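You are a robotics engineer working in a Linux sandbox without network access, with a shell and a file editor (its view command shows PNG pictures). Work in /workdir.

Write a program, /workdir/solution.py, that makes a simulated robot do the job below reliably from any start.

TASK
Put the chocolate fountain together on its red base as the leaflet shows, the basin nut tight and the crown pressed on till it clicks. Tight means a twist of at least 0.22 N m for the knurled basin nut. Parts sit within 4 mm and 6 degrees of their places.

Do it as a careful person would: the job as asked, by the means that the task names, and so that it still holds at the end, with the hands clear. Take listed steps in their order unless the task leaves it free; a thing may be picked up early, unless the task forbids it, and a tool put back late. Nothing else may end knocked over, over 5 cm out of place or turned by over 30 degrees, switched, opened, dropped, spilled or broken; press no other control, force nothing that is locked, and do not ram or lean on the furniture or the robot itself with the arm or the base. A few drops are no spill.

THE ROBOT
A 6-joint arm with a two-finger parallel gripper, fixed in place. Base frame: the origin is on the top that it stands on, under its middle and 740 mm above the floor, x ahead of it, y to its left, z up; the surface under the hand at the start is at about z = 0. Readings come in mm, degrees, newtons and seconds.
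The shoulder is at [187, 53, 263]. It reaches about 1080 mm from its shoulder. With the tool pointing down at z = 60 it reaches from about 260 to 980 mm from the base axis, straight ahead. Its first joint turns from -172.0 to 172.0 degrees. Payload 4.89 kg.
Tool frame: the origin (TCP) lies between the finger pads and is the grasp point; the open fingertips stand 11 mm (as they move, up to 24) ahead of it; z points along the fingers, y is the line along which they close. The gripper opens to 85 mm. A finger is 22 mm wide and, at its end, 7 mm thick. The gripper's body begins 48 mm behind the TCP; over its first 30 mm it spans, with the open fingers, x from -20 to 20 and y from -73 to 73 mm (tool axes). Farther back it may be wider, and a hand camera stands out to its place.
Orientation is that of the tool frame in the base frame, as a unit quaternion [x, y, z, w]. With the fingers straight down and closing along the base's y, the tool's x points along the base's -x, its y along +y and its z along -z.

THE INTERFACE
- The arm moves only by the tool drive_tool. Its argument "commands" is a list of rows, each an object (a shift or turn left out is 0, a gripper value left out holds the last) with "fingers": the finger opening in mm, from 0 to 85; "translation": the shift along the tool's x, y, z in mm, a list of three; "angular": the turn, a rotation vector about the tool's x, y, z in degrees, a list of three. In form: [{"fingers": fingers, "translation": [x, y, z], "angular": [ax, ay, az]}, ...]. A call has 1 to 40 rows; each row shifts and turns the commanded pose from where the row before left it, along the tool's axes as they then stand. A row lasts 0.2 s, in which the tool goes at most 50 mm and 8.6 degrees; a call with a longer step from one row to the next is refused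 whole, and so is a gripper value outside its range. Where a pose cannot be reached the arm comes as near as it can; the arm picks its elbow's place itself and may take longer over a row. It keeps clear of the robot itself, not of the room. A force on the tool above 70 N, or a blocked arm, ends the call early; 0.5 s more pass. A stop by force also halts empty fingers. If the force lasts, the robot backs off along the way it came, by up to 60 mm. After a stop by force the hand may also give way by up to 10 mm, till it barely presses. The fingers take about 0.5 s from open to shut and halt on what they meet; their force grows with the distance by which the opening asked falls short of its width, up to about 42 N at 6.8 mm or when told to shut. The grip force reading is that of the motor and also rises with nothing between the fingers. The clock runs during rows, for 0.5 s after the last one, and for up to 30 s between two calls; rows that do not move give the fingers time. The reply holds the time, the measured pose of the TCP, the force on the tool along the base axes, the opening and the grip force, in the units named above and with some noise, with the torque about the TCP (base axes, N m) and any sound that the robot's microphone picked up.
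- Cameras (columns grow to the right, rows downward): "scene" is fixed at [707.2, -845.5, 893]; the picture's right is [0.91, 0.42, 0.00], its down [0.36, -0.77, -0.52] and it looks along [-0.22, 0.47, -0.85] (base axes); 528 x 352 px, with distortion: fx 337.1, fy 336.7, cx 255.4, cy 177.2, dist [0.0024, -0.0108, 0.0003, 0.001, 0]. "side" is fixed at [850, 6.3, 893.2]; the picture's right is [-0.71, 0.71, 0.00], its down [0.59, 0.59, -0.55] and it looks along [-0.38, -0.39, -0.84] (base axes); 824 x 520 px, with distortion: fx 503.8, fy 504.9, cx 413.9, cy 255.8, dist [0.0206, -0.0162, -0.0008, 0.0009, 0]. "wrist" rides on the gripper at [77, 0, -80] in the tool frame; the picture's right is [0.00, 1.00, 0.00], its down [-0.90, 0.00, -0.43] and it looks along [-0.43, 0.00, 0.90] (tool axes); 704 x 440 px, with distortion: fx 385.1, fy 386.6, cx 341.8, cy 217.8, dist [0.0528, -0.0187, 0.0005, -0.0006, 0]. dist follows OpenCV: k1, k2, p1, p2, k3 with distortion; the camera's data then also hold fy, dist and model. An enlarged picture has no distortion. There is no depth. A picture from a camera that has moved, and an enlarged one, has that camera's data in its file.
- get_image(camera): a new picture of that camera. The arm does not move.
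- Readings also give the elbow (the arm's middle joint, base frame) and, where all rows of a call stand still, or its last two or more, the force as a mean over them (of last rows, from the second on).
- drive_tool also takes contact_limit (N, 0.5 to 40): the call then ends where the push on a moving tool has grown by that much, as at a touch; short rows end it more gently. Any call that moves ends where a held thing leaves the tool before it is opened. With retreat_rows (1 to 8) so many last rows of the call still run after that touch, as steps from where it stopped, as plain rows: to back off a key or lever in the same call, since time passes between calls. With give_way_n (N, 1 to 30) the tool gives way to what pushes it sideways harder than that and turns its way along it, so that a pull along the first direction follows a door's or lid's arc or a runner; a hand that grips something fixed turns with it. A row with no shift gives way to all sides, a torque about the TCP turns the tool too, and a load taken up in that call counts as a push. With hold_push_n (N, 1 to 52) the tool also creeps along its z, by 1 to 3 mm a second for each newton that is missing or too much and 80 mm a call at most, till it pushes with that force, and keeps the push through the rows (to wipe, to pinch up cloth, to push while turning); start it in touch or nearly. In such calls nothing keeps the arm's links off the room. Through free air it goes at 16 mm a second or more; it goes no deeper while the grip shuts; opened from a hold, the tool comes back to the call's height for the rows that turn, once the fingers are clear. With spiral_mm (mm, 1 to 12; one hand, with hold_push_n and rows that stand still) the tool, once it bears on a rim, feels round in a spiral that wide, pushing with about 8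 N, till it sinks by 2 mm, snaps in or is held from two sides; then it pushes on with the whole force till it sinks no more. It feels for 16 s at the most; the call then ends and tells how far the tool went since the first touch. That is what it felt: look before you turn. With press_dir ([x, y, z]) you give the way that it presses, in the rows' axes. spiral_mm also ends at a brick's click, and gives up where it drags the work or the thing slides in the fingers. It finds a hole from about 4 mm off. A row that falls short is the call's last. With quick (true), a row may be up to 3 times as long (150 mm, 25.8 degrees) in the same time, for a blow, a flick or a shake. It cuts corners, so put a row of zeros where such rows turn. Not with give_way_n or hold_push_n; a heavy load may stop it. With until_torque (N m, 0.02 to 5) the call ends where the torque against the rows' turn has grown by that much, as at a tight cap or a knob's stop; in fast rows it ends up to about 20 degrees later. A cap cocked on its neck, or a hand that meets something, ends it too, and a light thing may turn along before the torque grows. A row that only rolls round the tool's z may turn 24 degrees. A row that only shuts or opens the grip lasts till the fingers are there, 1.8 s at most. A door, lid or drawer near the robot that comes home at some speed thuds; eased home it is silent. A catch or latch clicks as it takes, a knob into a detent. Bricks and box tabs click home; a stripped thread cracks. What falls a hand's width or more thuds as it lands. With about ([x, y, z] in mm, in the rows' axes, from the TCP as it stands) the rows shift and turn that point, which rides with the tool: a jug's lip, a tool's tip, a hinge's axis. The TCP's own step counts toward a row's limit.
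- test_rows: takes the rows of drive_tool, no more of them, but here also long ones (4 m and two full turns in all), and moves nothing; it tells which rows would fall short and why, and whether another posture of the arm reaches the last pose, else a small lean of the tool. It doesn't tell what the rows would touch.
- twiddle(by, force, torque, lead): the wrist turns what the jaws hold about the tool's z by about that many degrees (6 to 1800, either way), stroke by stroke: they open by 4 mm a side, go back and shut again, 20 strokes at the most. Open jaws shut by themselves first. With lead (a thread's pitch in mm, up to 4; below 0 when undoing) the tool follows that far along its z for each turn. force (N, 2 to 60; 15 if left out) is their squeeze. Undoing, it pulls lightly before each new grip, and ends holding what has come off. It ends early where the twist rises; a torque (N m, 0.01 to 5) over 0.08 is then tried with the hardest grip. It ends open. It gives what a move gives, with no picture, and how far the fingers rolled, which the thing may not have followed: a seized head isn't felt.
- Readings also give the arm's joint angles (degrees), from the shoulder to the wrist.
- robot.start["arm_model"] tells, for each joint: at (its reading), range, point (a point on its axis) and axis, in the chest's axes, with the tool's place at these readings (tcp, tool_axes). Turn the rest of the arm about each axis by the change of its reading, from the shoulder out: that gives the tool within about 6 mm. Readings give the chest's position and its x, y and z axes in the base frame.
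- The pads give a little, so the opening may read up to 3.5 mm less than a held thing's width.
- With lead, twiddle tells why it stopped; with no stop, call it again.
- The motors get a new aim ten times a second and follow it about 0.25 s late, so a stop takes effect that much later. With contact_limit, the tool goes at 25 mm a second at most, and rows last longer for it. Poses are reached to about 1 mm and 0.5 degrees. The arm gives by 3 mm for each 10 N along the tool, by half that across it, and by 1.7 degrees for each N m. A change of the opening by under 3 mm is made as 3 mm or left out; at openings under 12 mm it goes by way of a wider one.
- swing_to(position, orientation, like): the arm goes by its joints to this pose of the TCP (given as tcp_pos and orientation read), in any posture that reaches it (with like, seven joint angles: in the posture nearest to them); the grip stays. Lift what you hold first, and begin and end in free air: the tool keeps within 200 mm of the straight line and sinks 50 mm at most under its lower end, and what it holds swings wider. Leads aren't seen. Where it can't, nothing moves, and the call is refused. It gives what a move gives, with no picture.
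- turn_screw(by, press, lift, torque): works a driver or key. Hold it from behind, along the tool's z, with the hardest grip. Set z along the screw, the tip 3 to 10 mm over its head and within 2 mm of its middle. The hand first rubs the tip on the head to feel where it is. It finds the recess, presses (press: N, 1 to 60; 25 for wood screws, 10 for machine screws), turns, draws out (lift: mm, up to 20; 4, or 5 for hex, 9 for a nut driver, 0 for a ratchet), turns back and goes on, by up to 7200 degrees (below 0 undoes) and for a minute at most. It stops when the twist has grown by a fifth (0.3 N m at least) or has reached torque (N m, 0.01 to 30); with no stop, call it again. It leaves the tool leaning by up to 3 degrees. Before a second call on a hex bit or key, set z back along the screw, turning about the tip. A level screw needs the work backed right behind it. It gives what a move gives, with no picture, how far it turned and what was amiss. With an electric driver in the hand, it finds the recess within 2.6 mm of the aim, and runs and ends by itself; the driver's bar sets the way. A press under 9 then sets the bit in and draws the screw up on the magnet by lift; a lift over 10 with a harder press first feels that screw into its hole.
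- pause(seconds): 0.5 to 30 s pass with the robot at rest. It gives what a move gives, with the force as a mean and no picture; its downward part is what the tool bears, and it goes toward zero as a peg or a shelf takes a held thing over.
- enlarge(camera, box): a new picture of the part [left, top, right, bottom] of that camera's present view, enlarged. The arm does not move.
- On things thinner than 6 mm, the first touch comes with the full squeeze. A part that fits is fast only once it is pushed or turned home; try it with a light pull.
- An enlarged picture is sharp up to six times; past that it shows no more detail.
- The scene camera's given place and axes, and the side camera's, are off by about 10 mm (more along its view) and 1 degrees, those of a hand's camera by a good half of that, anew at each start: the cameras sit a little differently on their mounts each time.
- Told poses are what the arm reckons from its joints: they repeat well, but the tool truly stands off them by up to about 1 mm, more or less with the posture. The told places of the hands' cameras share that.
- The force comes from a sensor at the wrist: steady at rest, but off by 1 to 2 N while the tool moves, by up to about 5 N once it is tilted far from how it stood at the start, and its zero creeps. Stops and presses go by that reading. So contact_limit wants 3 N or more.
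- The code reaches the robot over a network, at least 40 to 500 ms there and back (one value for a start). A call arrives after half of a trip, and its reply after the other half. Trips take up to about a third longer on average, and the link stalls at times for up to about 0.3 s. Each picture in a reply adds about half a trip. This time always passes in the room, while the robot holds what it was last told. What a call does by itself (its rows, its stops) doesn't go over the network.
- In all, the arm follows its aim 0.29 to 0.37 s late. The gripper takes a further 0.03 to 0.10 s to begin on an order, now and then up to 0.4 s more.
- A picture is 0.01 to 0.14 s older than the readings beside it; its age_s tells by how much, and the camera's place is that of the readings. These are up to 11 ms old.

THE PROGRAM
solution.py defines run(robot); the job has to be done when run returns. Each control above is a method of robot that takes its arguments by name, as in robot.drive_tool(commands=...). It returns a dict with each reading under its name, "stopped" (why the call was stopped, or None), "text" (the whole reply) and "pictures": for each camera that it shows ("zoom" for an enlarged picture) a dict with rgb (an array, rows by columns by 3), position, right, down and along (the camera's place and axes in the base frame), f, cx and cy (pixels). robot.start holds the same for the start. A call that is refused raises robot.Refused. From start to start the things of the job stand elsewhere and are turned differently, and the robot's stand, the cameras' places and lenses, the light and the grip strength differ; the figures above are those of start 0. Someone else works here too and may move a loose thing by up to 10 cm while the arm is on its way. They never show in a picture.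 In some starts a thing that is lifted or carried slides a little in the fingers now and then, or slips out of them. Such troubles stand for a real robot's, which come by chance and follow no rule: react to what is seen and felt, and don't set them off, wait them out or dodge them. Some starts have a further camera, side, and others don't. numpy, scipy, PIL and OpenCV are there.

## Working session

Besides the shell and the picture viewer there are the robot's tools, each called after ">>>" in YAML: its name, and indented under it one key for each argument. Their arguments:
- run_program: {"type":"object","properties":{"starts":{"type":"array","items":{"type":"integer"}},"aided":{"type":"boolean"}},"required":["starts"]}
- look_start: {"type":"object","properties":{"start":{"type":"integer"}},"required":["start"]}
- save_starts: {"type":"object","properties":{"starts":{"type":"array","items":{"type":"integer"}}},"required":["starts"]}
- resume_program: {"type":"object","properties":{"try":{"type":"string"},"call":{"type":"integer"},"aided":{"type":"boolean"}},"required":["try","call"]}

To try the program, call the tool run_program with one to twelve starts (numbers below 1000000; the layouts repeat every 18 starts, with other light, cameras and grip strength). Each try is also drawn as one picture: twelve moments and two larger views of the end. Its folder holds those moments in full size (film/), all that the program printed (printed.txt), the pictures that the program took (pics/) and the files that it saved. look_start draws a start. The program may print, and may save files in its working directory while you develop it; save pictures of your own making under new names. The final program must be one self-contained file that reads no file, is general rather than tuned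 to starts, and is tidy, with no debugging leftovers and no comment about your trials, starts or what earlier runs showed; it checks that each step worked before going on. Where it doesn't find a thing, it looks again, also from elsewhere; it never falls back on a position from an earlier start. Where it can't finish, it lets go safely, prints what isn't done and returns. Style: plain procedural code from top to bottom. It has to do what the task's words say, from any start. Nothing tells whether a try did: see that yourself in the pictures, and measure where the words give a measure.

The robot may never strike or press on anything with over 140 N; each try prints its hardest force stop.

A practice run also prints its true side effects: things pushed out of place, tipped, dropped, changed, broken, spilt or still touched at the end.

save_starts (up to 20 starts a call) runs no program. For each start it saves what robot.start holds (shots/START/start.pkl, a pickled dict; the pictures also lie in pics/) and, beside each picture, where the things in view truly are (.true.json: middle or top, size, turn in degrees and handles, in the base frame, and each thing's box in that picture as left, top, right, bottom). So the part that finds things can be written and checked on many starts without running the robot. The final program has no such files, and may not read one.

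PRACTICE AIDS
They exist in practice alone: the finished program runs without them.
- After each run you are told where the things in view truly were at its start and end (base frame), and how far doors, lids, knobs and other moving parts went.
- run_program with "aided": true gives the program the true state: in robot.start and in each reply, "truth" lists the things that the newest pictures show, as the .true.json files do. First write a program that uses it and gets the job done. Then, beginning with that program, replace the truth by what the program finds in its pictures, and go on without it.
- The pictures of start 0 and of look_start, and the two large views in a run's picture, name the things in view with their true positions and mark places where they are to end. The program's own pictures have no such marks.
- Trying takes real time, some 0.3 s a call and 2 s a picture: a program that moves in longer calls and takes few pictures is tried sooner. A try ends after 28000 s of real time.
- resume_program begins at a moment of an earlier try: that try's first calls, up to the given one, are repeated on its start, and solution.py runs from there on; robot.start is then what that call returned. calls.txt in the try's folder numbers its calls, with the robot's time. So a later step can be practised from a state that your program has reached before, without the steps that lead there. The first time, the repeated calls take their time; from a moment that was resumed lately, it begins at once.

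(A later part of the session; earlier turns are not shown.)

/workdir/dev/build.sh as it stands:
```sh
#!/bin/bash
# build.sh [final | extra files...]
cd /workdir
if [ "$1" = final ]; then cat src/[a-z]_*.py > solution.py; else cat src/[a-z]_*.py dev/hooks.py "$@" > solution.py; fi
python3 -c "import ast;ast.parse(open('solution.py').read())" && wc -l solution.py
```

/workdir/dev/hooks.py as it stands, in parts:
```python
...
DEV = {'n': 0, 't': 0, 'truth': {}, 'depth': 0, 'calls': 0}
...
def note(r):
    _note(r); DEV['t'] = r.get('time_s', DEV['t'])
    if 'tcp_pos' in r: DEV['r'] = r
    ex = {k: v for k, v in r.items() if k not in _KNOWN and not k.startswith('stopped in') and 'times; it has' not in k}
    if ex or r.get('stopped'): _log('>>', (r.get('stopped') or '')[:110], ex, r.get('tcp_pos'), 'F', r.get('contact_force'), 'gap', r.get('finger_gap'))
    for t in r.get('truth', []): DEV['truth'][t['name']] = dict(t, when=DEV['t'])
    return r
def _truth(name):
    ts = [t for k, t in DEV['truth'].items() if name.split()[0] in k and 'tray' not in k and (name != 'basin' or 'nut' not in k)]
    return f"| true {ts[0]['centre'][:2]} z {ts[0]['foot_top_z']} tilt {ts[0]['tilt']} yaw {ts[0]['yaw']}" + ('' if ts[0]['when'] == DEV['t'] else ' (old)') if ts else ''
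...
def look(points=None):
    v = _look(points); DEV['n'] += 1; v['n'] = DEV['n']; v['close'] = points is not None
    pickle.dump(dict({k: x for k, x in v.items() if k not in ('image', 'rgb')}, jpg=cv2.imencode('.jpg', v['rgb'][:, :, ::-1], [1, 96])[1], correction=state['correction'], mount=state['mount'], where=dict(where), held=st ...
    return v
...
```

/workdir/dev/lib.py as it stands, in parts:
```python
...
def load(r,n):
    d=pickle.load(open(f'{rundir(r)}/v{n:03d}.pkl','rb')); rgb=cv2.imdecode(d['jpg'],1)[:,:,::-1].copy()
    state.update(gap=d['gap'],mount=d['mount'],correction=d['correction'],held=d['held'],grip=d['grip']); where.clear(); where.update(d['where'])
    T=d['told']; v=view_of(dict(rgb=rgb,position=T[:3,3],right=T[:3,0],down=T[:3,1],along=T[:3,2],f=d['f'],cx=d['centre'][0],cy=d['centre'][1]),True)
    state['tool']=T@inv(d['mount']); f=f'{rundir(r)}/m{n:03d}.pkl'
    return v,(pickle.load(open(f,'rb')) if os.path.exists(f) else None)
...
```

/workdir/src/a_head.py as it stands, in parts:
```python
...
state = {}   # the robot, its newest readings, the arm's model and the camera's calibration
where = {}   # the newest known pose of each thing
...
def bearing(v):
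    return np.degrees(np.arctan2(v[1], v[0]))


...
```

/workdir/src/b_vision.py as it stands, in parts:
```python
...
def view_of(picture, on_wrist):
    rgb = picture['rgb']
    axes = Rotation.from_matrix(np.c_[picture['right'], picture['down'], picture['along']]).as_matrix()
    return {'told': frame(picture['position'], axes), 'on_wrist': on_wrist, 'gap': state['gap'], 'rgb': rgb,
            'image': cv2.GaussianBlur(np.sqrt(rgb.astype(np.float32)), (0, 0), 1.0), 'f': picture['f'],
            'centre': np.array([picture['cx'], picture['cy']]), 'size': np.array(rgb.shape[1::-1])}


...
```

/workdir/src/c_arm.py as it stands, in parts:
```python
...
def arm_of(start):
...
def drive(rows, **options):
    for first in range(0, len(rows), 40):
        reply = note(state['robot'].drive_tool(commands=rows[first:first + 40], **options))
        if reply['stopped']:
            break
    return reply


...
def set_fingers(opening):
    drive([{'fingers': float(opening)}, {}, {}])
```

```bash
cd /workdir; grep -n -A3 twiddle runs/015_start22/calls.txt | sed -n 16,22p; cat > dev/mkres.py <<'E'
# mkres.py rundir viewnumber layout
import pickle,sys
d=pickle.load(open(f'/workdir/runs/{sys.argv[1]}/v{int(sys.argv[2]):03d}.pkl','rb')); s=pickle.load(open(f'/workdir/shots/{int(sys.argv[1].split("start")[1])%18}/start.pkl','rb'))
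open('/workdir/dev/res0.py','w').write(f'''
def _resume(robot):
    st={ {k:s[k] for k in ('arm_model','chest position','chest axes')}!r}
    state.update(robot=robot, arm=arm_of(st), correction=np.array({d['correction'].tolist()}), mount=np.array({d['mount'].tolist()}), held=None, heard='', snags=[])
    state['cameras'] = {{'scene': [0, 0, {s['pictures']['scene']['rgb'].shape[1]}, {s['pictures']['scene']['rgb'].shape[0]}]}}
    where.update({{k: np.array(v) for k, v in { {k:v.tolist() for k,v in d['where'].items()}!r}.items()}})
    note(robot.pause(seconds=0.5)); state['wide'] = view_of(robot.get_image(camera='wrist')['pictures']['wrist'], True)
''')
E
python3 dev/mkres.py 015_start22 36
cat > dev/x1.py <<'E'
def run(robot):
    _resume(robot); np.set_printoptions(precision=2)
    def rd(tag):
        r=DEV['r']; look(); print(tag,'yaw',round(bearing(state['tool'][:3,1]),1),'M',r['ft_torque'],'gap',r['finger_gap'],r['finger_force'],_truth('nut')[-10:],_truth('base')[-10:])
    rd('open'); set_fingers(0); rd('shut')
    for k in range(16):
        drive([{'angular':[0,0,2.0]}]+[{}]*2); rd(f'step {k}')
E
dev/build.sh dev/res0.py dev/x1.py
```

```text
100-100 313.1 s enlarge
101-101 314.7 s drive_tool
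102-102 316.0 s drive_tool
--
117:117 349.6 s twiddle
118-118 349.8 s enlarge
119-119 351.4 s drive_tool
1073 solution.py
```

```bash
cd /workdir; grep -n twiddle runs/015_start22/calls.txt
```

```text
72:72 155.4 s twiddle
75:75 205.2 s twiddle
78:78 256.9 s twiddle
81:81 276.7 s twiddle
99:99 312.9 s twiddle
117:117 349.6 s twiddle
135:135 386.6 s twiddle
```

>>> resume_program:
  try: "015_start22"
  call: 83
  aided: true

```text
start 22: the program ran to its end; ended at 310 s after 37 calls; force stops 0; side effects: cf nut is still touched; picture: runs/016_start22/film.png
truly, at the start (base frame, mm): fountain base middle [496.0, -412.0, 48.0], turned 124.0 degrees; fountain basin middle [514.0, -717.0, 22.0], turned 90.0 degrees; fountain auger middle [376.0, -712.0, 59.0], turned 90.0 degrees; fountain tower middle [383.0, -797.0, 72.0], turned 90.0 degrees; large fountain tier middle [402.0, -79.0, 19.0], turned 90.0 degrees; medium fountain tier middle [531.0, -200.0, 19.0], turned 90.0 degrees; small fountain tier middle [547.0, -65.0, 19.0], turned 90.0 degrees; knurled basin nut middle [384.0, -632.0, 13.0], turned 90.0 degrees; fountain crown middle [348.0, -209.0, 15.0], turned -155.0 degrees; tier draining tray middle [462.0, -135.0, 6.0], turned 90.0 degrees
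truly, at the end (base frame, mm): fountain base middle [494.0, -409.0, 48.0], turned 124.0 degrees; fountain basin middle [494.0, -409.0, 78.0], turned 92.0 degrees; fountain auger middle [376.0, -712.0, 59.0], turned 90.0 degrees; fountain tower middle [383.0, -797.0, 72.0], turned 90.0 degrees; large fountain tier middle [402.0, -79.0, 19.0], turned 90.0 degrees; medium fountain tier middle [531.0, -200.0, 19.0], turned 90.0 degrees; small fountain tier middle [547.0, -65.0, 19.0], turned 90.0 degrees; knurled basin nut middle [494.0, -409.0, 72.0], turned 77.0 degrees; fountain crown middle [348.0, -209.0, 15.0], turned -155.0 degrees; tier draining tray middle [462.0, -135.0, 6.0], turned 90.0 degrees; basin draining tray middle [474.0, -717.0, 7.0], turned 90.0 degrees; chocolate fountain leaflet middle [169.0, -473.0, 133.0], turned 89.0 degrees
open yaw 80.6 M [-0.01, -0.05, 0.0] gap 60.8 0.1 0 yaw 83.0  yaw 124.0
shut yaw 80.6 M [-0.06, -0.09, -0.02] gap 42.0 22.7 0 yaw 83.0  yaw 124.0
step 0 yaw 79.0 M [-0.03, -0.04, 0.23] gap 42.0 21.9 0 yaw 83.0  yaw 124.0
step 1 yaw 77.0 M [0.03, 0.0, 0.22] gap 41.6 22.2 0 yaw 83.0  yaw 124.0
step 2 yaw 75.0 M [0.03, -0.06, 0.17] gap 41.6 21.9 0 yaw 83.0  yaw 124.0
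step 3 yaw 72.9 M [0.03, -0.02, 0.11] gap 41.2 21.7 0 yaw 83.0  yaw 124.0
step 4 yaw 70.9 M [-0.03, -0.08, 0.05] gap 41.2 20.8 0 yaw 83.0  yaw 124.0
step 5 yaw 69.1 M [0.06, -0.08, 0.22] gap 40.8 20.2 0 yaw 82.0  yaw 124.0
step 6 yaw 67.2 M [-0.03, -0.12, 0.32] gap 40.4 19.8 0 yaw 82.0  yaw 124.0
step 7 yaw 65.2 M [0.02, -0.09, 0.33] gap 40.4 20.3 0 yaw 80.0  yaw 124.0
step 8 yaw 63.1 M [0.03, -0.16, 0.39] gap 40.8 19.9 0 yaw 79.0  yaw 124.0
step 9 yaw 61.4 M [-0.3, 0.08, 0.44] gap 40.8 20.2 0 yaw 78.0  yaw 124.0
step 10 yaw 59.4 M [0.11, -0.24, 0.35] gap 41.2 21.1 0 yaw 77.0  yaw 124.0
step 11 yaw 57.4 M [0.04, -0.23, 0.41] gap 41.2 21.4 0 yaw 77.0  yaw 124.0
step 12 yaw 55.3 M [-0.13, 0.09, 0.37] gap 41.6 21.4 0 yaw 77.0  yaw 124.0
step 13 yaw 53.1 M [-0.16, 0.12, 0.3] gap 41.6 22.4 0 yaw 77.0  yaw 124.0
step 14 yaw 50.9 M [0.16, -0.17, 0.2] gap 42.0 22.3 0 yaw 77.0  yaw 124.0
step 15 yaw 49.1 M [-0.02, -0.09, 0.34] gap 42.0 22.5 0 yaw 77.0  yaw 124.0
```

```bash
cd /workdir; ls; ls dev runs | head -80; wc -l src/*; cat dev/build.sh; cat src/a_head.py
```

```text
dev
pics
runs
shots
solution.py
src
start0
dev:
build.sh
cal0.pkl
cal1.pkl
cal2.pkl
core.py
e1.py
e2.py
e3.py
e4.py
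e5.py
e6.py
e7.py
g1.py
g2.py
g3.py
g4.py
g5.py
geo.py
hooks.py
kin.py
lib.py
lib0.py
mkres.py
mont.py
mot.py
ov.py
p2i.py
res0.py
summ.py
t1.py
t2.py
t3.py
x1.py

runs:
002_start0
003_start0
004_start0
005_start0
006_start0
007_start0
008_start0
009_start0
010_start0
011_start0
012_start0
013_start0
014_start0
015_start19
015_start20
015_start21
015_start22
015_start23
015_start32
016_start22
  158 src/a_head.py
  229 src/b_vision.py
   84 src/c_arm.py
  103 src/d_room.py
  140 src/e_find.py
  293 src/f_job.py
 1007 total
#!/bin/bash
# build.sh [final | extra files...]
cd /workdir
if [ "$1" = final ]; then cat src/[a-z]_*.py > solution.py; else cat src/[a-z]_*.py dev/hooks.py "$@" > solution.py; fi
python3 -c "import ast;ast.parse(open('solution.py').read())" && wc -l solution.py
"""Assemble the chocolate fountain: basin, nut, auger, tower, three tiers, crown.

Every part is a body of revolution. Its round edges are matched in wrist pictures to find it
on the table, in the fingers and on the fountain. Lengths are in mm, angles in degrees, and
poses are 4 x 4 matrices. A part's frame has its origin in the middle of its foot, z up.
"""
import cv2
import numpy as np
from numpy.linalg import inv, norm
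from scipy.optimize import least_squares
from scipy.spatial.transform import Rotation

ORDER = ['basin', 'nut', 'auger', 'tower', 'large tier', 'medium tier', 'small tier', 'crown']
TIERS = ORDER[4:7]

# Half sections as (radius, height).
OUTLINE = {
    'base': [(0, 0), (68, 0), (65, 48), (58, 60), (14, 60), (14, 81.3), (4, 81.3), (4, 95), (0, 95)],
    'basin': [(14.5, 0), (60, 0), (85, 32), (85, 35.3), (82, 34), (58, 4.3), (14.5, 4.3)],
    'nut': [(14.5, 0), (21, 0), (21, 16), (20.3, 17), (14.5, 17)],
    'auger': [(0, 0), (9.5, 0), (9.5, 16), (10.4, 25), (10.4, 90), (4.5, 98), (4.5, 110), (0, 110)],
    'tower': [(22, 0), (25.5, 0), (25.5, 42.4), (22, 46), (22, 75.3), (19, 78.3), (19, 105.3), (16, 108.3),
              (16, 134), (15, 135), (11.4, 135), (11.4, 40), (22, 20)],
    'large tier': [(22.5, 30), (25.5, 30), (25.5, 18), (62, 2), (62, 0), (59, 0), (22.5, 14)],
    'medium tier': [(19.5, 30), (22.5, 30), (22.5, 18), (50, 2), (50, 0), (47, 0), (19.5, 14)],
    'small tier': [(16.5, 30), (19.5, 30), (19.5, 18), (32.8, 11.4), (38, 0), (35, 0), (16.5, 14)],
    'crown': [(16.3, 0), (19, 0), (19, 10), (26, 21), (24, 21), (17, 11), (12, 11), (12, 8), (16.3, 8)],
}
# The round edges that show well in a picture, as (radius, height).
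RINGS = {
    'base': [(58, 60), (14, 81.3)],
    'basin': [(14.5, 4.3), (58, 4.3), (85, 35.3)],
    'nut': [(14.5, 17), (20.3, 17)],
    'auger': [(4.4, 110), (9.5, 16), (9.5, 0.3)],
    'tower': [(11.4, 135), (15, 135), (25.5, 42.4), (22, 75.3), (19, 105.3)],
    'large tier': [(22.5, 30), (25.5, 30), (61.9, 2)],
    'medium tier': [(19.5, 30), (22.5, 30), (49.9, 2)],
    'small tier': [(16.5, 30), (19.5, 30), (32.8, 11.4)],
    'crown': [(11.95, 11), (17, 11), (23.95, 21), (26, 21)],
}
# Height of each part's foot over the foot of the base, once it is home.
SEAT = {'base': 0, 'basin': 60, 'nut': 64.3, 'auger': 82, 'tower': 64.4,
        'large tier': 95, 'medium tier': 127.3, 'small tier': 157.3, 'crown': 191.3}
# Where the nut and the crown rest before they are made fast.
REST = {'nut': 77.5, 'crown': 192.3}
# Width between the pads, height of the fingers' lowest corner over the part's foot, and leans of the tool.
GRIP = {'basin': (4, None, (37, -37)), 'nut': (42, 4, (0,)), 'auger': (20.5, 74, (0,)), 'tower': (31.7, 109.5, (0,)),
        'large tier': (51, 17.6, (35,)), 'medium tier': (45, 17.6, (35,)), 'small tier': (39, 17.6, (35,)),
        'crown': (50.4, 7, (0, 25))}
NUT_TORQUE, NUT_PITCH, AUGER_PITCH = 0.3, 2, 19.5
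LEAFLET_SIZE, LEAFLET_SLOPE = (420, 297), 60
TRAY_FLOOR = 4.3
UP = np.array([0., 0., 1.])

state = {}   # the robot, its newest readings, the arm's model and the camera's calibration
where = {}   # the newest known pose of each thing
fitted = []  # the things that belong to the fountain so far


# ---------------------------------------------------------------- geometry

def unit(v):
    return v / norm(v, axis=-1, keepdims=True)


def wrap(angle, period=360):
    return (angle + period / 2) % period - period / 2


def turn(rotvec):
    return Rotation.from_rotvec(rotvec, degrees=True).as_matrix()


def frame(position=(0, 0, 0), rotation=np.eye(3)):
    """One pose, or a stack of them."""
    position = np.asarray(position, float)
    pose = np.tile(np.eye(4), np.broadcast_shapes(position.shape[:-1], rotation.shape[:-2]) + (1, 1))
    pose[..., :3, :3], pose[..., :3, 3] = rotation, position
    return pose


def apply(pose, points):
    return np.asarray(points) @ pose[:3, :3].T + pose[:3, 3]


def raised(pose, height):
    return frame([0, 0, height]) @ pose


def tilt(pose):
    return np.degrees(np.arccos(np.clip(pose[2, 2], -1, 1)))


def bearing(v):
    return np.degrees(np.arctan2(v[1], v[0]))


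def heading(angle):
    return turn([0, 0, angle])[:, 0]


def apart(a, b):
    return norm(a[:2, 3] - b[:2, 3])


def nudged(pose, change, pivot):
    """The pose shifted by change[:3] and turned by change[3:] about a point on its axis."""
    rotation = turn(change[..., 3:]) @ pose[..., :3, :3]
    return frame(pose[..., :3, 3] + change[..., :3] + pivot * (pose[..., :3, 2] - rotation[..., 2]), rotation)


def ring(radius, height, count):
    a = np.linspace(0, 2 * np.pi, count, endpoint=False)
    return np.c_[radius * np.cos(a), radius * np.sin(a), height + 0 * a], np.c_[-np.sin(a), np.cos(a), 0 * a]


def line(start, end, count):
    start, end = np.array(start, float), np.array(end, float)
    return np.linspace(start, end, count + 2)[1:-1], np.tile(unit(end - start), (count, 1))


def stacked(curves):
    return np.vstack([c[0] for c in curves]), np.vstack([c[1] for c in curves])


def edges_of(name, count=72):
    """Points on a part's edges, and the edges' directions there."""
    curves = [ring(r, z, count if r > 10 else count // 3) for r, z in RINGS[name]]
    if name == 'auger':
        a, rise = np.linspace(0, 9 * np.pi, 3 * count), AUGER_PITCH / (2 * np.pi)
        curves.append(line((-5, 0, 107.3), (-10.5, 0, 107.3), count // 3))
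        curves.append((np.c_[10.5 * np.cos(a), 10.5 * np.sin(a), 19.55 + rise * a],
                       unit(np.c_[-10.5 * np.sin(a), 10.5 * np.cos(a), rise + 0 * a])))
    return stacked(curves)


def hull_of(name, pose):
    """Points all over a part's surface."""
    corners = np.array(OUTLINE[name], float)
    section = np.vstack([np.linspace(a, b, int(norm(b - a) / 20) + 1, endpoint=False)
                         for a, b in zip(corners, np.roll(corners, -1, 0))])
    return apply(pose, np.vstack([ring(r, z, 4 + int(r / 3))[0] for r, z in section]))


def inside(name, pose, points, grow):
    """Which points lie in a part's material, grown by so many quarter millimetres."""
    masks = state.setdefault('masks', {})
    if (name, grow) not in masks:
        mask = np.zeros((600, 400), np.uint8)
        cv2.fillPoly(mask, [np.round((np.array(OUTLINE[name]) + [0, 5]) * 4).astype(np.int32)], 1)
        kernel = np.ones((2 * abs(grow) + 1,) * 2, np.uint8)
        masks[name, grow] = (cv2.dilate if grow > 0 else cv2.erode)(mask, kernel) > 0
    local = apply(inv(pose), points)
    r = np.clip(np.hypot(local[..., 0], local[..., 1]) * 4 + 0.5, 0, 399).astype(int)
    z = np.clip((local[..., 2] + 5) * 4 + 0.5, 0, 599).astype(int)
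    return masks[name, grow][z, r]
```

```bash
cd /workdir; cat src/b_vision.py src/c_arm.py
```

```text
# ---------------------------------------------------------------- pictures

def view_of(picture, on_wrist):
    rgb = picture['rgb']
    axes = Rotation.from_matrix(np.c_[picture['right'], picture['down'], picture['along']]).as_matrix()
    return {'told': frame(picture['position'], axes), 'on_wrist': on_wrist, 'gap': state['gap'], 'rgb': rgb,
            'image': cv2.GaussianBlur(np.sqrt(rgb.astype(np.float32)), (0, 0), 1.0), 'f': picture['f'],
            'centre': np.array([picture['cx'], picture['cy']]), 'size': np.array(rgb.shape[1::-1])}


def camera_of(view):
    return view['told'] @ state['correction'] if view['on_wrist'] else view['told']


def project(view, points):
    seen = apply(inv(camera_of(view)), points)
    return view['centre'] + view['f'] * seen[..., :2] / np.maximum(seen[..., 2:], 1)


def unproject(view, pixels, height):
    camera = camera_of(view)
    rays = np.c_[(pixels - view['centre']) / view['f'], np.ones(len(pixels))] @ camera[:3, :3].T
    return camera[:3, 3] + rays * (height - camera[2, 3]) / np.minimum(rays[:, 2:], -0.05)


def pixels_per_mm(view, name, pose):
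    return view['f'] / norm(apply(pose, [0, 0, RINGS[name][0][1]]) - camera_of(view)[:3, 3])


def in_sight(view, name, pose, points, others):
    """Which of a part's points are in the picture, unhidden by itself, other parts or the fingers."""
    world, eye = apply(pose, points), camera_of(view)[:3, 3]
    steps = np.r_[np.arange(1.5, 40, 0.75), np.arange(40, 260, 2.0)]
    steps = np.minimum(steps, norm(eye - world, axis=1)[:, None])
    rays = world[:, None] + unit(eye - world)[:, None] * steps[..., None]
    hidden = inside(name, pose, rays, -1).any(1)
    for other, other_pose in others:
        hidden |= inside(other, other_pose, rays, 3).any(1)
    if view['on_wrist']:
        to_tool = state['mount'] @ inv(view['told'])
        rays = apply(to_tool, eye + unit(world - eye)[:, None] * np.minimum(
            np.arange(60, 140, 2.0), norm(eye - world, axis=1)[:, None])[..., None])
        x, y, z = abs(rays[..., 0]), abs(rays[..., 1]) - view['gap'] / 2, rays[..., 2]
        finger = (x < 12.5) & (y < 9) & (z < finger_reach(view['gap']) + 1)
        hidden |= ((y > -0.7) & (finger | (x < 15) & (y < 18) & (z < 3) | (x < 21) & (y < 45) & (z < -15))).any(1)
    pixels = project(view, world)
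    return ~hidden & (pixels > 3).all(1) & (pixels < view['size'] - 4).all(1)


def finger_reach(gap):
    """How far the fingertips stand ahead of the TCP."""
    return np.sqrt(57 ** 2 - (gap / 2 - 5.3) ** 2) - 32.2


def edge_field(view, shrink, blur):
    """Edge directions as doubled-angle vectors, whose length saturates with the contrast."""
    fields = view.setdefault('fields', {})
    if (shrink, blur) not in fields:
        image = np.sqrt(view['rgb'].astype(np.float32))
        image = cv2.resize(image, None, fx=1 / shrink, fy=1 / shrink, interpolation=cv2.INTER_AREA)
        gx, gy = cv2.Scharr(image, -1, 1, 0) / 16, cv2.Scharr(image, -1, 0, 1) / 16
        field = np.dstack([(gx * gx - gy * gy).sum(2), 2 * (gx * gy).sum(2)])
        field /= (gx * gx + gy * gy).sum(2, keepdims=True) + 0.6
        fields[shrink, blur] = cv2.GaussianBlur(field, (0, 0), blur)
    return fields[shrink, blur]


def match(view, points, directions, poses, shrink=1, blur=1.0):
    """For each pose, how well the picture's edges run along the given ones (up to 1)."""
    field, scores = edge_field(view, shrink, blur), []
    points, directions = points.T.astype(np.float32), directions.T.astype(np.float32)
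    cx, cy = ((view['centre'] + 0.5) / shrink - 0.5).tolist()
    f = float(view['f'] / shrink)
    for first in range(0, len(poses), 2000):
        seen = (inv(camera_of(view)) @ poses[first:first + 2000]).astype(np.float32)
        p, d = seen[:, :3, :3] @ points + seen[:, :3, 3:], seen[:, :3, :3] @ directions
        x, y = p[:, 0] / np.maximum(p[:, 2], 1), p[:, 1] / np.maximum(p[:, 2], 1)
        dx, dy = d[:, 0] - x * d[:, 2], d[:, 1] - y * d[:, 2]
        found = cv2.remap(field, cx + f * x, cy + f * y, cv2.INTER_LINEAR)
        along = found[..., 0] * (dy * dy - dx * dx) - 2 * found[..., 1] * dx * dy
        scores.append((along / (dx * dx + dy * dy + 1e-6)).mean(1))
    return np.concatenate(scores)


def nearest_edges(view, pose, points, directions, reach):
    """Look across each model edge for a picture edge: found or not, its pixel, and the normal."""
    pixels = project(view, apply(pose, points))
    along = unit(project(view, apply(pose, points + 0.1 * directions)) - pixels)
    normals = np.c_[along[:, 1], -along[:, 0]]
    offsets = np.arange(-reach - 1, reach + 1.01, 0.5)
    grid = pixels[:, None] + offsets[None, :, None] * normals[:, None]
    profile = np.mean([cv2.remap(view['image'], (grid + k * along[:, None]).astype(np.float32), None,
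                                 cv2.INTER_LINEAR, borderMode=cv2.BORDER_REPLICATE) for k in (-1.5, 0, 1.5)], 0)
    slope = norm(profile[:, 2:] - profile[:, :-2], axis=-1)
    before, here, after, offsets = slope[:, :-2], slope[:, 1:-1], slope[:, 2:], offsets[2:-2]
    peaks = (here >= after) & (here > before) & (here > 0.15)
    best = np.argmax(peaks * here / (here + 0.6) * np.exp(-0.5 * (offsets / reach) ** 2), 1)
    between = 0.25 * (before - after) / np.minimum(before - 2 * here + after, -1e-6)
    offset = offsets[best] + between[np.arange(len(best)), best]
    return peaks.any(1), pixels + offset[:, None] * normals, normals


def fit(view, name, pose, spread, points, directions):
    """Pull a nearly right pose onto the picture's edges. Gives it with the share of edges found."""
    if len(points) < 12:
        return pose, 0.0
    pivot, change = RINGS[name][0][1], np.zeros(6)
    stiffness = 1 / np.maximum(spread, 1e-3) ** 2
    for reach_mm in (1.0, 0.6, 0.35):
        reach = max(2.5, reach_mm * pixels_per_mm(view, name, pose))
        found, pixels, normals = nearest_edges(view, nudged(pose, change, pivot), points, directions, reach)
        if found.sum() < 12:
            return pose, 0.0

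        def misses(c):
            now = project(view, apply(nudged(pose, c, pivot), points[found]))
            return ((now - pixels[found]) * normals[found]).sum(1) * 3 / reach

        for _ in range(4):
            miss = misses(change)
            slopes = np.stack([(misses(change + d) - miss) / 0.01 for d in 0.01 * np.eye(6)], 1)
            weight = 1 / (1 + miss ** 2) ** 2
            change = change - np.linalg.solve(slopes.T @ (weight[:, None] * slopes) + np.diag(stiffness),
                                              slopes.T @ (weight * miss) + stiffness * change)
    return nudged(pose, change, pivot), (abs(misses(change)) < 1.2).sum() / max(len(points), 60)


def refine(view, name, pose, slack, others=(), guesses=None):
    """The best pose near a guess, and its quality. The slack is given sideways, in height and in tilt."""
    spread = np.array([slack[0], slack[0], slack[1], slack[2], slack[2], 30 * (name == 'auger')], float)
    pivot, rng = RINGS[name][0][1], np.random.default_rng(1)

    def shown(at, count):
        points, directions = edges_of(name, count)
        seen = in_sight(view, name, at, points, others)
        return points[seen], directions[seen]

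    edges, shrink = shown(pose, 36), max(1, round(pixels_per_mm(view, name, pose) / 2))
    if len(edges[0]) < 12:
        return pose, 0.0
    poses = pose[None] if guesses is None else guesses
    for scale, blur in ((1, 2.0), (0.35, 1.5), (0.12, 1.0), (0.05, 1.0)):
        changes = rng.uniform(-scale, scale, (3000, 6)) * spread
        poses = np.concatenate([poses, nudged(poses[rng.integers(len(poses), size=3000)], changes, pivot)])
        poses = poses[np.argsort(-match(view, *edges, poses, shrink, blur))[:25]]
    results = [fit(view, name, start, spread, *shown(start, 72)) for start in (pose, poses[0], poses[12])]
    if name == 'auger':
        # Screwed along its axis the auger looks alike but for its ends.
        best, spins = max(results, key=lambda result: result[1])[0], np.arange(-180, 180, 2)[:, None] * UP
        poses = best @ frame(spins * AUGER_PITCH / 360, turn(spins))
        start = poses[match(view, *shown(best, 72), poses, 1, 1.5).argmax()]
        results.append(fit(view, name, start, spread, *shown(start, 72)))
    return max(results, key=lambda result: result[1])


def best_apart(poses, scores, count, distance):
    """The best poses that lie at least a distance apart."""
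    chosen, scores = [], scores.copy()
    while len(chosen) < count and len(scores) and scores.max() > 0:
        best = scores.argmax()
        chosen.append((poses[best], scores[best]))
        scores[norm(poses[:, :2, 3] - poses[best, :2, 3], axis=1) < distance] = 0
    return chosen


def pixel_grid(view, step):
    return np.mgrid[2:view['size'][0] - 2:step, 2:view['size'][1] - 2:step].reshape(2, -1).T.astype(float)


def upright_candidates(view, name, height):
    """Where in a wide picture a part may be standing at about a height, the likeliest first."""
    top = RINGS[name][0][1]
    poses = frame(unproject(view, pixel_grid(view, 2), height + top + 3) - [0, 0, top])
    points, directions = stacked([ring(r, z, 16) for r, z in RINGS[name]])
    poses = poses[np.argsort(-match(view, points, directions, poses, 1, 1.2))[:1500]]
    spins = range(0, 360, 60) if name == 'auger' else [0]
    poses = np.concatenate([poses @ frame(rotation=turn([0, 0, spin])) for spin in spins])
    return best_apart(poses, match(view, *edges_of(name, 36), poses), 4, 12)


def base_candidates(view):
    """Red discs of the base's size, the likeliest first."""
    r, g, b = cv2.GaussianBlur(view['rgb'], (0, 0), 1).astype(np.float32).transpose(2, 0, 1)
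    red = ((r > 1.9 * g) & (r > 1.9 * b) & (r > 35)).astype(np.float32)
    pixels = pixel_grid(view, 2)
    centres = unproject(view, pixels[red[pixels[:, 1].astype(int), pixels[:, 0].astype(int)] > 0], 45)
    centres = centres[(norm(centres[:, :2], axis=1) < 1150) & (centres[:, 2] < 46)][:30000] * [1, 1, 0]
    if not len(centres):
        return []

    def redness(radius):
        pixels = project(view, centres[:, None] + ring(radius, 45, 20)[0])
        return cv2.remap(red, pixels.astype(np.float32), None, cv2.INTER_LINEAR).mean(1)

    return best_apart(frame(centres), (redness(38) + redness(58)) / 2 - redness(105) - 0.3, 3, 120)


def tray_places(view):
    """The middles of the blue patches that have about a tray's size."""
    r, g, b = cv2.GaussianBlur(view['rgb'], (0, 0), 1).astype(np.float32).transpose(2, 0, 1)
    count, labels = cv2.connectedComponents(((b > 1.15 * r) & (b > 25)).astype(np.uint8))
    places = []
    for label in np.flatnonzero(np.bincount(labels.ravel(), minlength=count)[1:] > 150) + 1:
        patch = unproject(view, np.argwhere(labels == label)[:, ::-1], TRAY_FLOOR)
        middle, size, _ = cv2.minAreaRect(patch[:, :2].astype(np.float32))
        if 150 < max(size) < 420 and norm(np.array(middle) - where['base'][:2, 3]) < 650:
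            places.append(np.r_[middle, 0])
    return places


def leaflet_in(view):
    """The pose of the leaflet's sheet (origin amid its lower edge, y up the sheet), and a score."""
    half, height = LEAFLET_SIZE[0] / 2, LEAFLET_SIZE[1]
    curves = [line((-half, y, 0), (half, y, 0), 14) for y in (0, 94, 182, height)]
    curves += [line((x, 0, 0), (x, height, 0), 14) for x in (-half, half)]
    curves += [line((x, 94, 0), (x, 270, 0), 6) for x in (-100, 0, 100)]
    angle, x, y = np.mgrid[0:360:4, -200:201:14, 90:420:8].reshape(3, -1)
    spins = turn(angle[:, None] * UP)
    feet = where['base'][:3, 3] + (spins @ np.c_[x, y, 6 + 0 * x][..., None])[..., 0]
    poses, rng = frame(feet, spins @ turn([LEAFLET_SLOPE, 0, 0])), np.random.default_rng(1)
    poses = poses[(unit(camera_of(view)[:3, 3] - feet) * poses[:, :3, 2]).sum(1) > 0.4]
    for scale, blur in ((1, 2.0), (0.5, 1.5), (0.2, 1.0)):
        poses = poses[np.argsort(-match(view, *stacked(curves), poses, 1, blur))[:100]]
        changes = rng.uniform(-scale, scale, (5000, 6)) * [10, 10, 4, 1, 1, 3]
        poses = nudged(np.repeat(poses, 50, 0), changes, 0)
    scores = match(view, *stacked(curves), poses)
    return poses[scores.argmax()], scores.max()


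# ---------------------------------------------------------------- the arm

def note(reply):
    if 'tcp_pos' in reply:
        state['tool'] = frame(reply['tcp_pos'], Rotation.from_quat(reply['orientation']).as_matrix())
        state['gap'] = reply['finger_gap']
        state['joints'] = np.array(reply['joint angles'])[state['arm']['used']]
    state['heard'] += str(reply.get('heard') or '')
    return reply


def arm_of(start):
    model = start['arm_model']
    used = np.flatnonzero(norm(model['axis'], axis=1))
    chest = frame(start['chest position'], np.array(start['chest axes']).T)
    return {'used': used, 'at': np.array(model['at'])[used], 'range': np.array(model['range'])[used],
            'points': apply(chest, model['point'])[used], 'axes': unit(np.array(model['axis'])[used] @ chest[:3, :3].T),
            'tool': chest @ frame(model['tcp'], Rotation.from_matrix(np.array(model['tool_axes']).T).as_matrix())}


def forward(joints):
    """The tool's pose, and a point and the axis of each joint, at these joint angles."""
    arm, moved, points, axes = state['arm'], np.eye(4), [], []
    for point, axis, angle in zip(arm['points'], arm['axes'], np.radians(joints - arm['at'])):
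        points.append(apply(moved, point))
        axes.append(moved[:3, :3] @ axis)
        step = np.eye(4)
        step[:3, :3] = cv2.Rodrigues(axis * angle)[0]
        step[:3, 3] = point - step[:3, :3] @ point
        moved = moved @ step
    return moved @ arm['tool'], np.array(points), np.array(axes)


def joints_for(pose):
    """The joint angles for a tool pose with the elbow up, or None where it is out of easy reach."""
    limits = state['arm']['range']
    swing = bearing(pose[:3, 3] - state['arm']['points'][0]) - 12
    joints = np.array([swing, 25, 95, 120, 90, wrap(swing - bearing(pose[:3, 1]) + 90)])
    for _ in range(25):
        tool, points, axes = forward(joints)
        miss = np.r_[pose[:3, 3] - tool[:3, 3], 300 * cv2.Rodrigues(pose[:3, :3] @ tool[:3, :3].T)[0].ravel()]
        if norm(miss) < 0.5:
            joints[5] = wrap(joints[5])
            within = (joints > limits[:, 0] + 8).all() and (joints < limits[:, 1] - 8).all()
            return joints if within and joints[2] > 18 and 25 < joints[4] < 155 else None
        slopes = np.vstack([np.cross(axes, tool[:3, 3] - points).T, 300 * axes.T])
        change = np.degrees(np.linalg.solve(slopes.T @ slopes + 25 * np.eye(6), slopes.T @ miss))
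        joints = joints + change * min(1, 25 / abs(change).max())
    return None


def downward(yaw, pitch=0, roll=0):
    """The tool's axes with the fingers down. Pitch swings the camera over the fingertips."""
    return turn([0, 0, yaw]) @ np.diag([-1., 1., -1.]) @ turn([0, pitch, 0]) @ turn([roll, 0, 0])


def rows_between(start, end, step):
    spin = Rotation.from_matrix(start[:3, :3].T @ end[:3, :3]).as_rotvec(degrees=True)
    shift = end[:3, 3] - start[:3, 3]
    count = int(max(norm(shift) / step, norm(spin) / 8)) + 1
    return [{'translation': (shift / count @ start[:3, :3] @ turn(spin * i / count)).tolist(),
             'angular': (spin / count).tolist()} for i in range(count)]


def drive(rows, **options):
    for first in range(0, len(rows), 40):
        reply = note(state['robot'].drive_tool(commands=rows[first:first + 40], **options))
        if reply['stopped']:
            break
    return reply


def move(*poses, step=40, **options):
    """Go straight from pose to pose. Tells whether the tool got to the last one."""
    way = [state['tool'], *poses]
    rows = [row for start, end in zip(way, way[1:]) for row in rows_between(start, end, step)]
    reply = drive(rows if options else rows + [{}], **options)
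    return not reply['stopped'] and norm(state['tool'][:3, 3] - poses[-1][:3, 3]) < 4


def set_fingers(opening):
    drive([{'fingers': float(opening)}, {}, {}])
```

```bash
cd /workdir; cat src/d_room.py src/e_find.py
```

```text
# ---------------------------------------------------------------- room to move

def obstacles(skip=(), wary=False):
    """Points on the things around. When wary, also where tall loose parts may have been moved to."""
    half, height = LEAFLET_SIZE[0] / 2, LEAFLET_SIZE[1]
    sheet = np.mgrid[-half:half:22j, 0:height:16j, 0:1].reshape(3, -1).T
    points = [apply(where['leaflet'], sheet)] if 'leaflet' in where else [np.full((1, 3), 1e4)]
    for name in OUTLINE:
        if name in where and name not in skip:
            points.append(hull_of(name, where[name]))
            if wary and name not in fitted:
                points += [where[name][:3, 3] * [1, 1, 0] + ring(r, points[-1][:, 2].max(), 12)[0] for r in (45, 90)]
    return np.vstack(points)


def hand_boxes(gap):
    """Middles and half sizes of the boxes that enclose the hand's half with y > 0."""
    side, tip = gap / 2, finger_reach(gap)
    return np.array([[0, side + 4, tip - 12, 11, 4, 12], [0, side + 10, tip - 44, 14, 10, 22],
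                     [0, 0, -63, 20, side + 31, 15], [0, 0, -120, 43, 43, 45],
                     [-45, 0, -88, 22, 22, 22], [68, 0, -92, 27, 16, 16]])


def distance_to_rod(points, start, end):
    along = np.clip((points - start) @ (end - start) / max(norm(end - start) ** 2, 1), 0, 1)
    return norm(points - start - along[:, None] * (end - start), axis=1).min()


def room(pose, gap, points):
    """The least distance from the hand, the arm and what it holds to the points; -1000 if out of reach."""
    joints = joints_for(pose)
    if joints is None:
        return -1000
    _, (hub, shoulder, elbow, forearm_end, wrist, _), axes = forward(joints)
    upper_end = elbow + axes[1] * (axes[1] @ (shoulder - elbow))
    neck = apply(pose, [0, 0, apply(inv(pose), wrist)[2]])
    chain = [shoulder, upper_end, elbow, forearm_end, wrist, neck, apply(pose, [0, 0, -120])]
    gaps = [distance_to_rod(points, a, b) - radius for a, b, radius in zip(chain, chain[1:], (55, 55, 45, 45, 45, 42))]
    hand = apply(pose, [[0, 0, 0], [80, 0, -90], [0, 0, -120], [0, 0, -240]])
    gaps += [distance_to_rod(hand, a, b) - 110 for a, b in ((hub * [1, 1, 0], hub), (hub, shoulder), (shoulder, upper_end))]
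    local = apply(inv(pose), points)
    local[:, 1] = abs(local[:, 1])
    gaps += [norm(np.maximum(abs(local - box[:3]) - box[3:], 0), axis=1).min() for box in hand_boxes(gap)]
    if state['held']:
        radius, height = np.max(OUTLINE[state['held']], 0)
        local = apply(inv(pose @ state['grip']), points)
        beyond = np.c_[np.hypot(local[:, 0], local[:, 1]) - radius, abs(local[:, 2] - height / 2) - height / 2]
        gaps.append(norm(np.maximum(beyond, 0), axis=1).min())
    return min(gaps)


def roomiest(options, gap, points, enough=35):
    """Of options given as (poses to pass, handicap), the poses with the most room for the least turning."""
    best, best_score = None, -500
    for poses, handicap in options:
        least = min(room(pose, gap, points) for pose in poses)
        if least > 0:
            score = min(least, enough) - handicap - 0.03 * abs(joints_for(poses[0]) - state['joints']).max()
            if score > best_score:
                best, best_score = poses, score
    return best


def highest_over(pose, height):
    """The pose raised to a height, or as near to it as the arm reaches."""
    for rise in np.arange(height - pose[2, 3], 0, -20):
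        if joints_for(raised(pose, rise + 10)) is not None:
            return raised(pose, rise)
    return pose


def crossing(start, end):
    """Poses on the straight line between two, turning as the joints would."""
    first, last = joints_for(start), joints_for(end)
    first = state['joints'] if first is None else first
    count = 1 + int(max(abs(last - first).max() / 30, norm(end[:3, 3] - start[:3, 3]) / 60))
    return [frame(start[:3, 3] + share * (end[:3, 3] - start[:3, 3]), forward(first + share * (last - first))[0][:3, :3])
            for share in np.arange(1, count) / count] + [end]


def travel(goal):
    """Go up, across and down to a pose, high enough to clear everything."""
    points, best, most = obstacles([state['held']], wary=True), None, -np.inf
    for height in range(160, 461, 50):
        start, end = highest_over(state['tool'], height), highest_over(goal, height)
        way = [start] + crossing(start, end)
        least = min([room(pose, state['gap'], points) for pose in way[1:-1]], default=50)
        if least > most + 3:
            best, most = way, least
        if least >= 40:
            break
    return move(*best, goal, step=30 if state['held'] else 45)


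def viewpoint(target, distance, yaws=range(0, 360, 30), pitches=(10, -10, 30)):
    """A free pose from which the hand's camera looks at a point, or None."""
    eye = apply(state['mount'], [0, 0, distance])
    options = [([frame(target - downward(yaw, pitch) @ eye, downward(yaw, pitch))], 3 * rank)
               for rank, pitch in enumerate(pitches) for yaw in yaws]
    poses = roomiest(options, 85, obstacles())
    return None if poses is None else poses[0]


# ---------------------------------------------------------------- finding things

def look(points=None):
    """A wrist picture, enlarged round the points if any are given."""
    size = state['wide']['size']
    middle, half = size / 2, size / 2
    if points is not None:
        pixels = project(dict(state['wide'], told=state['tool'] @ state['mount']), points)
        half = size / 2 * np.clip(((np.ptp(pixels, axis=0) + 16) / size).max(), 0.17, 1)
        middle = np.clip((pixels.min(0) + pixels.max(0)) / 2, half, size - half)
    reply = note(state['robot'].enlarge(camera='wrist', box=np.r_[middle - half, middle + half].tolist()))
    view = view_of(reply['pictures']['zoom'], True)
    state['tool'] = view['told'] @ inv(state['mount'])
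    return view


def fixed_views():
    """Undistorted pictures of the cameras in the room."""
    views = []
    for camera, picture in state['robot'].start['pictures'].items():
        if camera != 'wrist':
            height, width = picture['rgb'].shape[:2]
            reply = state['robot'].enlarge(camera=camera, box=[0, 0, width, height])
            views.append(view_of(reply['pictures']['zoom'], False))
    return views


def others_than(name):
    poses = dict(where)
    if state['held']:
        poses[state['held']] = state['tool'] @ state['grip']
    return [(other, pose) for other, pose in poses.items() if other in OUTLINE and other != name]


def measure(name, pose, slack, guesses=None):
    """Look closely at a part that should be near a pose. Gives its pose, or None if it is not there."""
    hull = hull_of(name, pose)
    view = look(np.vstack([hull + shift for shift in ring(slack[0], 0, 4)[0]]))
    found, quality = refine(view, name, pose, slack, others_than(name), guesses)
    return found if quality > (0.42 if name == 'auger' else 0.6) else None


def scan(names, height=0):
    """Look for upright parts in all that the hand's camera sees. Gives the names of those still missing."""
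    wide, missing = look(), []
    for name in names:
        tried = [refine(wide, name, pose, (4, 2, 0), others_than(name))
                 for pose, _ in upright_candidates(wide, name, height)]
        for pose, quality in sorted(tried, key=lambda result: -result[1])[:2]:
            pose = measure(name, pose, (3, 3, 0.5)) if quality > 0.5 else None
            if pose is not None:
                where[name] = pose
                break
        else:
            missing.append(name)
    return missing


def search(names, first_places=()):
    """Look for parts from above: at the given places, over the trays, then all round the base."""
    def places():
        yield from first_places
        yield from tray_places(fixed_views()[0])
        yield from apply(where['base'], ring(280, 0, 8)[0])

    for name in names:
        where.pop(name, None)
    for place in places():
        pose = viewpoint(place * [1, 1, 0], 420)
        if pose is not None and travel(pose):
            names = scan(names)
        if not names:
            break
    return names


def calibrate(pose, views):
    """Solve for the camera's error on its mount and for the base's place, from views all round the base."""
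    points, directions = edges_of('base', 120)

    def adopt(x):
        state['correction'] = frame(x[:3], turn(x[3:6]))
        return frame([x[6], x[7], 0]) @ pose

    def misses(x):
        base = adopt(x)
        return np.concatenate([((project(view, apply(base, seen)) - pixels) * normals).sum(1) * 3 / reach
                               for view, seen, pixels, normals, reach in matches] + [x[:6] / [5, 5, 5, 0.5, 0.5, 0.5]])

    x, matches = np.zeros(8), []
    for reach_mm in (None, 1.5, 0.8, 0.5):
        base, matches = adopt(x), []
        for view in views:
            near = base if reach_mm else refine(view, 'base', base, (20, 10, 0))[0]
            seen = in_sight(view, 'base', near, points, [])
            reach = max(2, (reach_mm or 1.5) * pixels_per_mm(view, 'base', near))
            found, pixels, normals = nearest_edges(view, near, points[seen], directions[seen], reach)
            matches.append((view, points[seen][found], pixels[found], normals[found], reach))
        result = least_squares(misses, x, loss='cauchy' if reach_mm else 'soft_l1')
        x = result.x
    return adopt(x), np.mean(abs(result.fun) < 1.2)


def find_base():
    """Find the base and the leaflet, and calibrate the hand's camera on the base."""
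    views = fixed_views()
    candidates = [(score, pose) for view in views for pose, score in base_candidates(view)]
    for _, pose in sorted(candidates, key=lambda candidate: -candidate[0]):
        where['base'] = pose
        where['leaflet'] = max((leaflet_in(view) for view in views), key=lambda result: result[1])[0]
        above = viewpoint(pose[:3, 3], 420)
        nearer = base_candidates(look()) if above is not None and travel(above) else []
        if not nearer:
            continue
        base = where['base'] = nearer[0][0]
        middle, close_views = apply(base, [0, 0, 60]), []
        for swing, distance in ((-90, 240), (0, 300), (90, 240), (0, 200)):
            yaw = bearing(middle) - 15 + swing
            stand = viewpoint(middle, distance, yaw + np.array([0, -20, 20]), (0, 15))
            if stand is not None and travel(stand):
                close_views.append(look(apply(base, ring(80, 60, 12)[0])))
        if len(close_views) >= 3:
            where['base'], quality = calibrate(base, close_views)
            if quality > 0.7:
                return True
        state['correction'] = np.eye(4)
    return False


def peg_yaw():
    """How the square drive peg on the base is turned, or None if it does not show."""
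    corners = 3.9 * np.array([[1, 1], [-1, 1], [-1, -1], [1, -1]])
    sides = stacked([line((*a, 94.7), (*b, 94.7), 8) for a, b in zip(corners, np.roll(corners, 1, 0))])
    view = look(apply(where['base'], ring(12, 92, 8)[0]))
    x, y, yaw = np.mgrid[-1.5:1.6:0.15, -1.5:1.6:0.15, 0:90:1].reshape(3, -1)
    poses = frame(where['base'][:3, 3] + np.c_[x, y, 0 * x], turn(yaw[:, None] * UP))
    scores = match(view, *sides, poses, 1, 1.5)
    return yaw[scores.argmax()] if scores.max() > 0.4 else None
```

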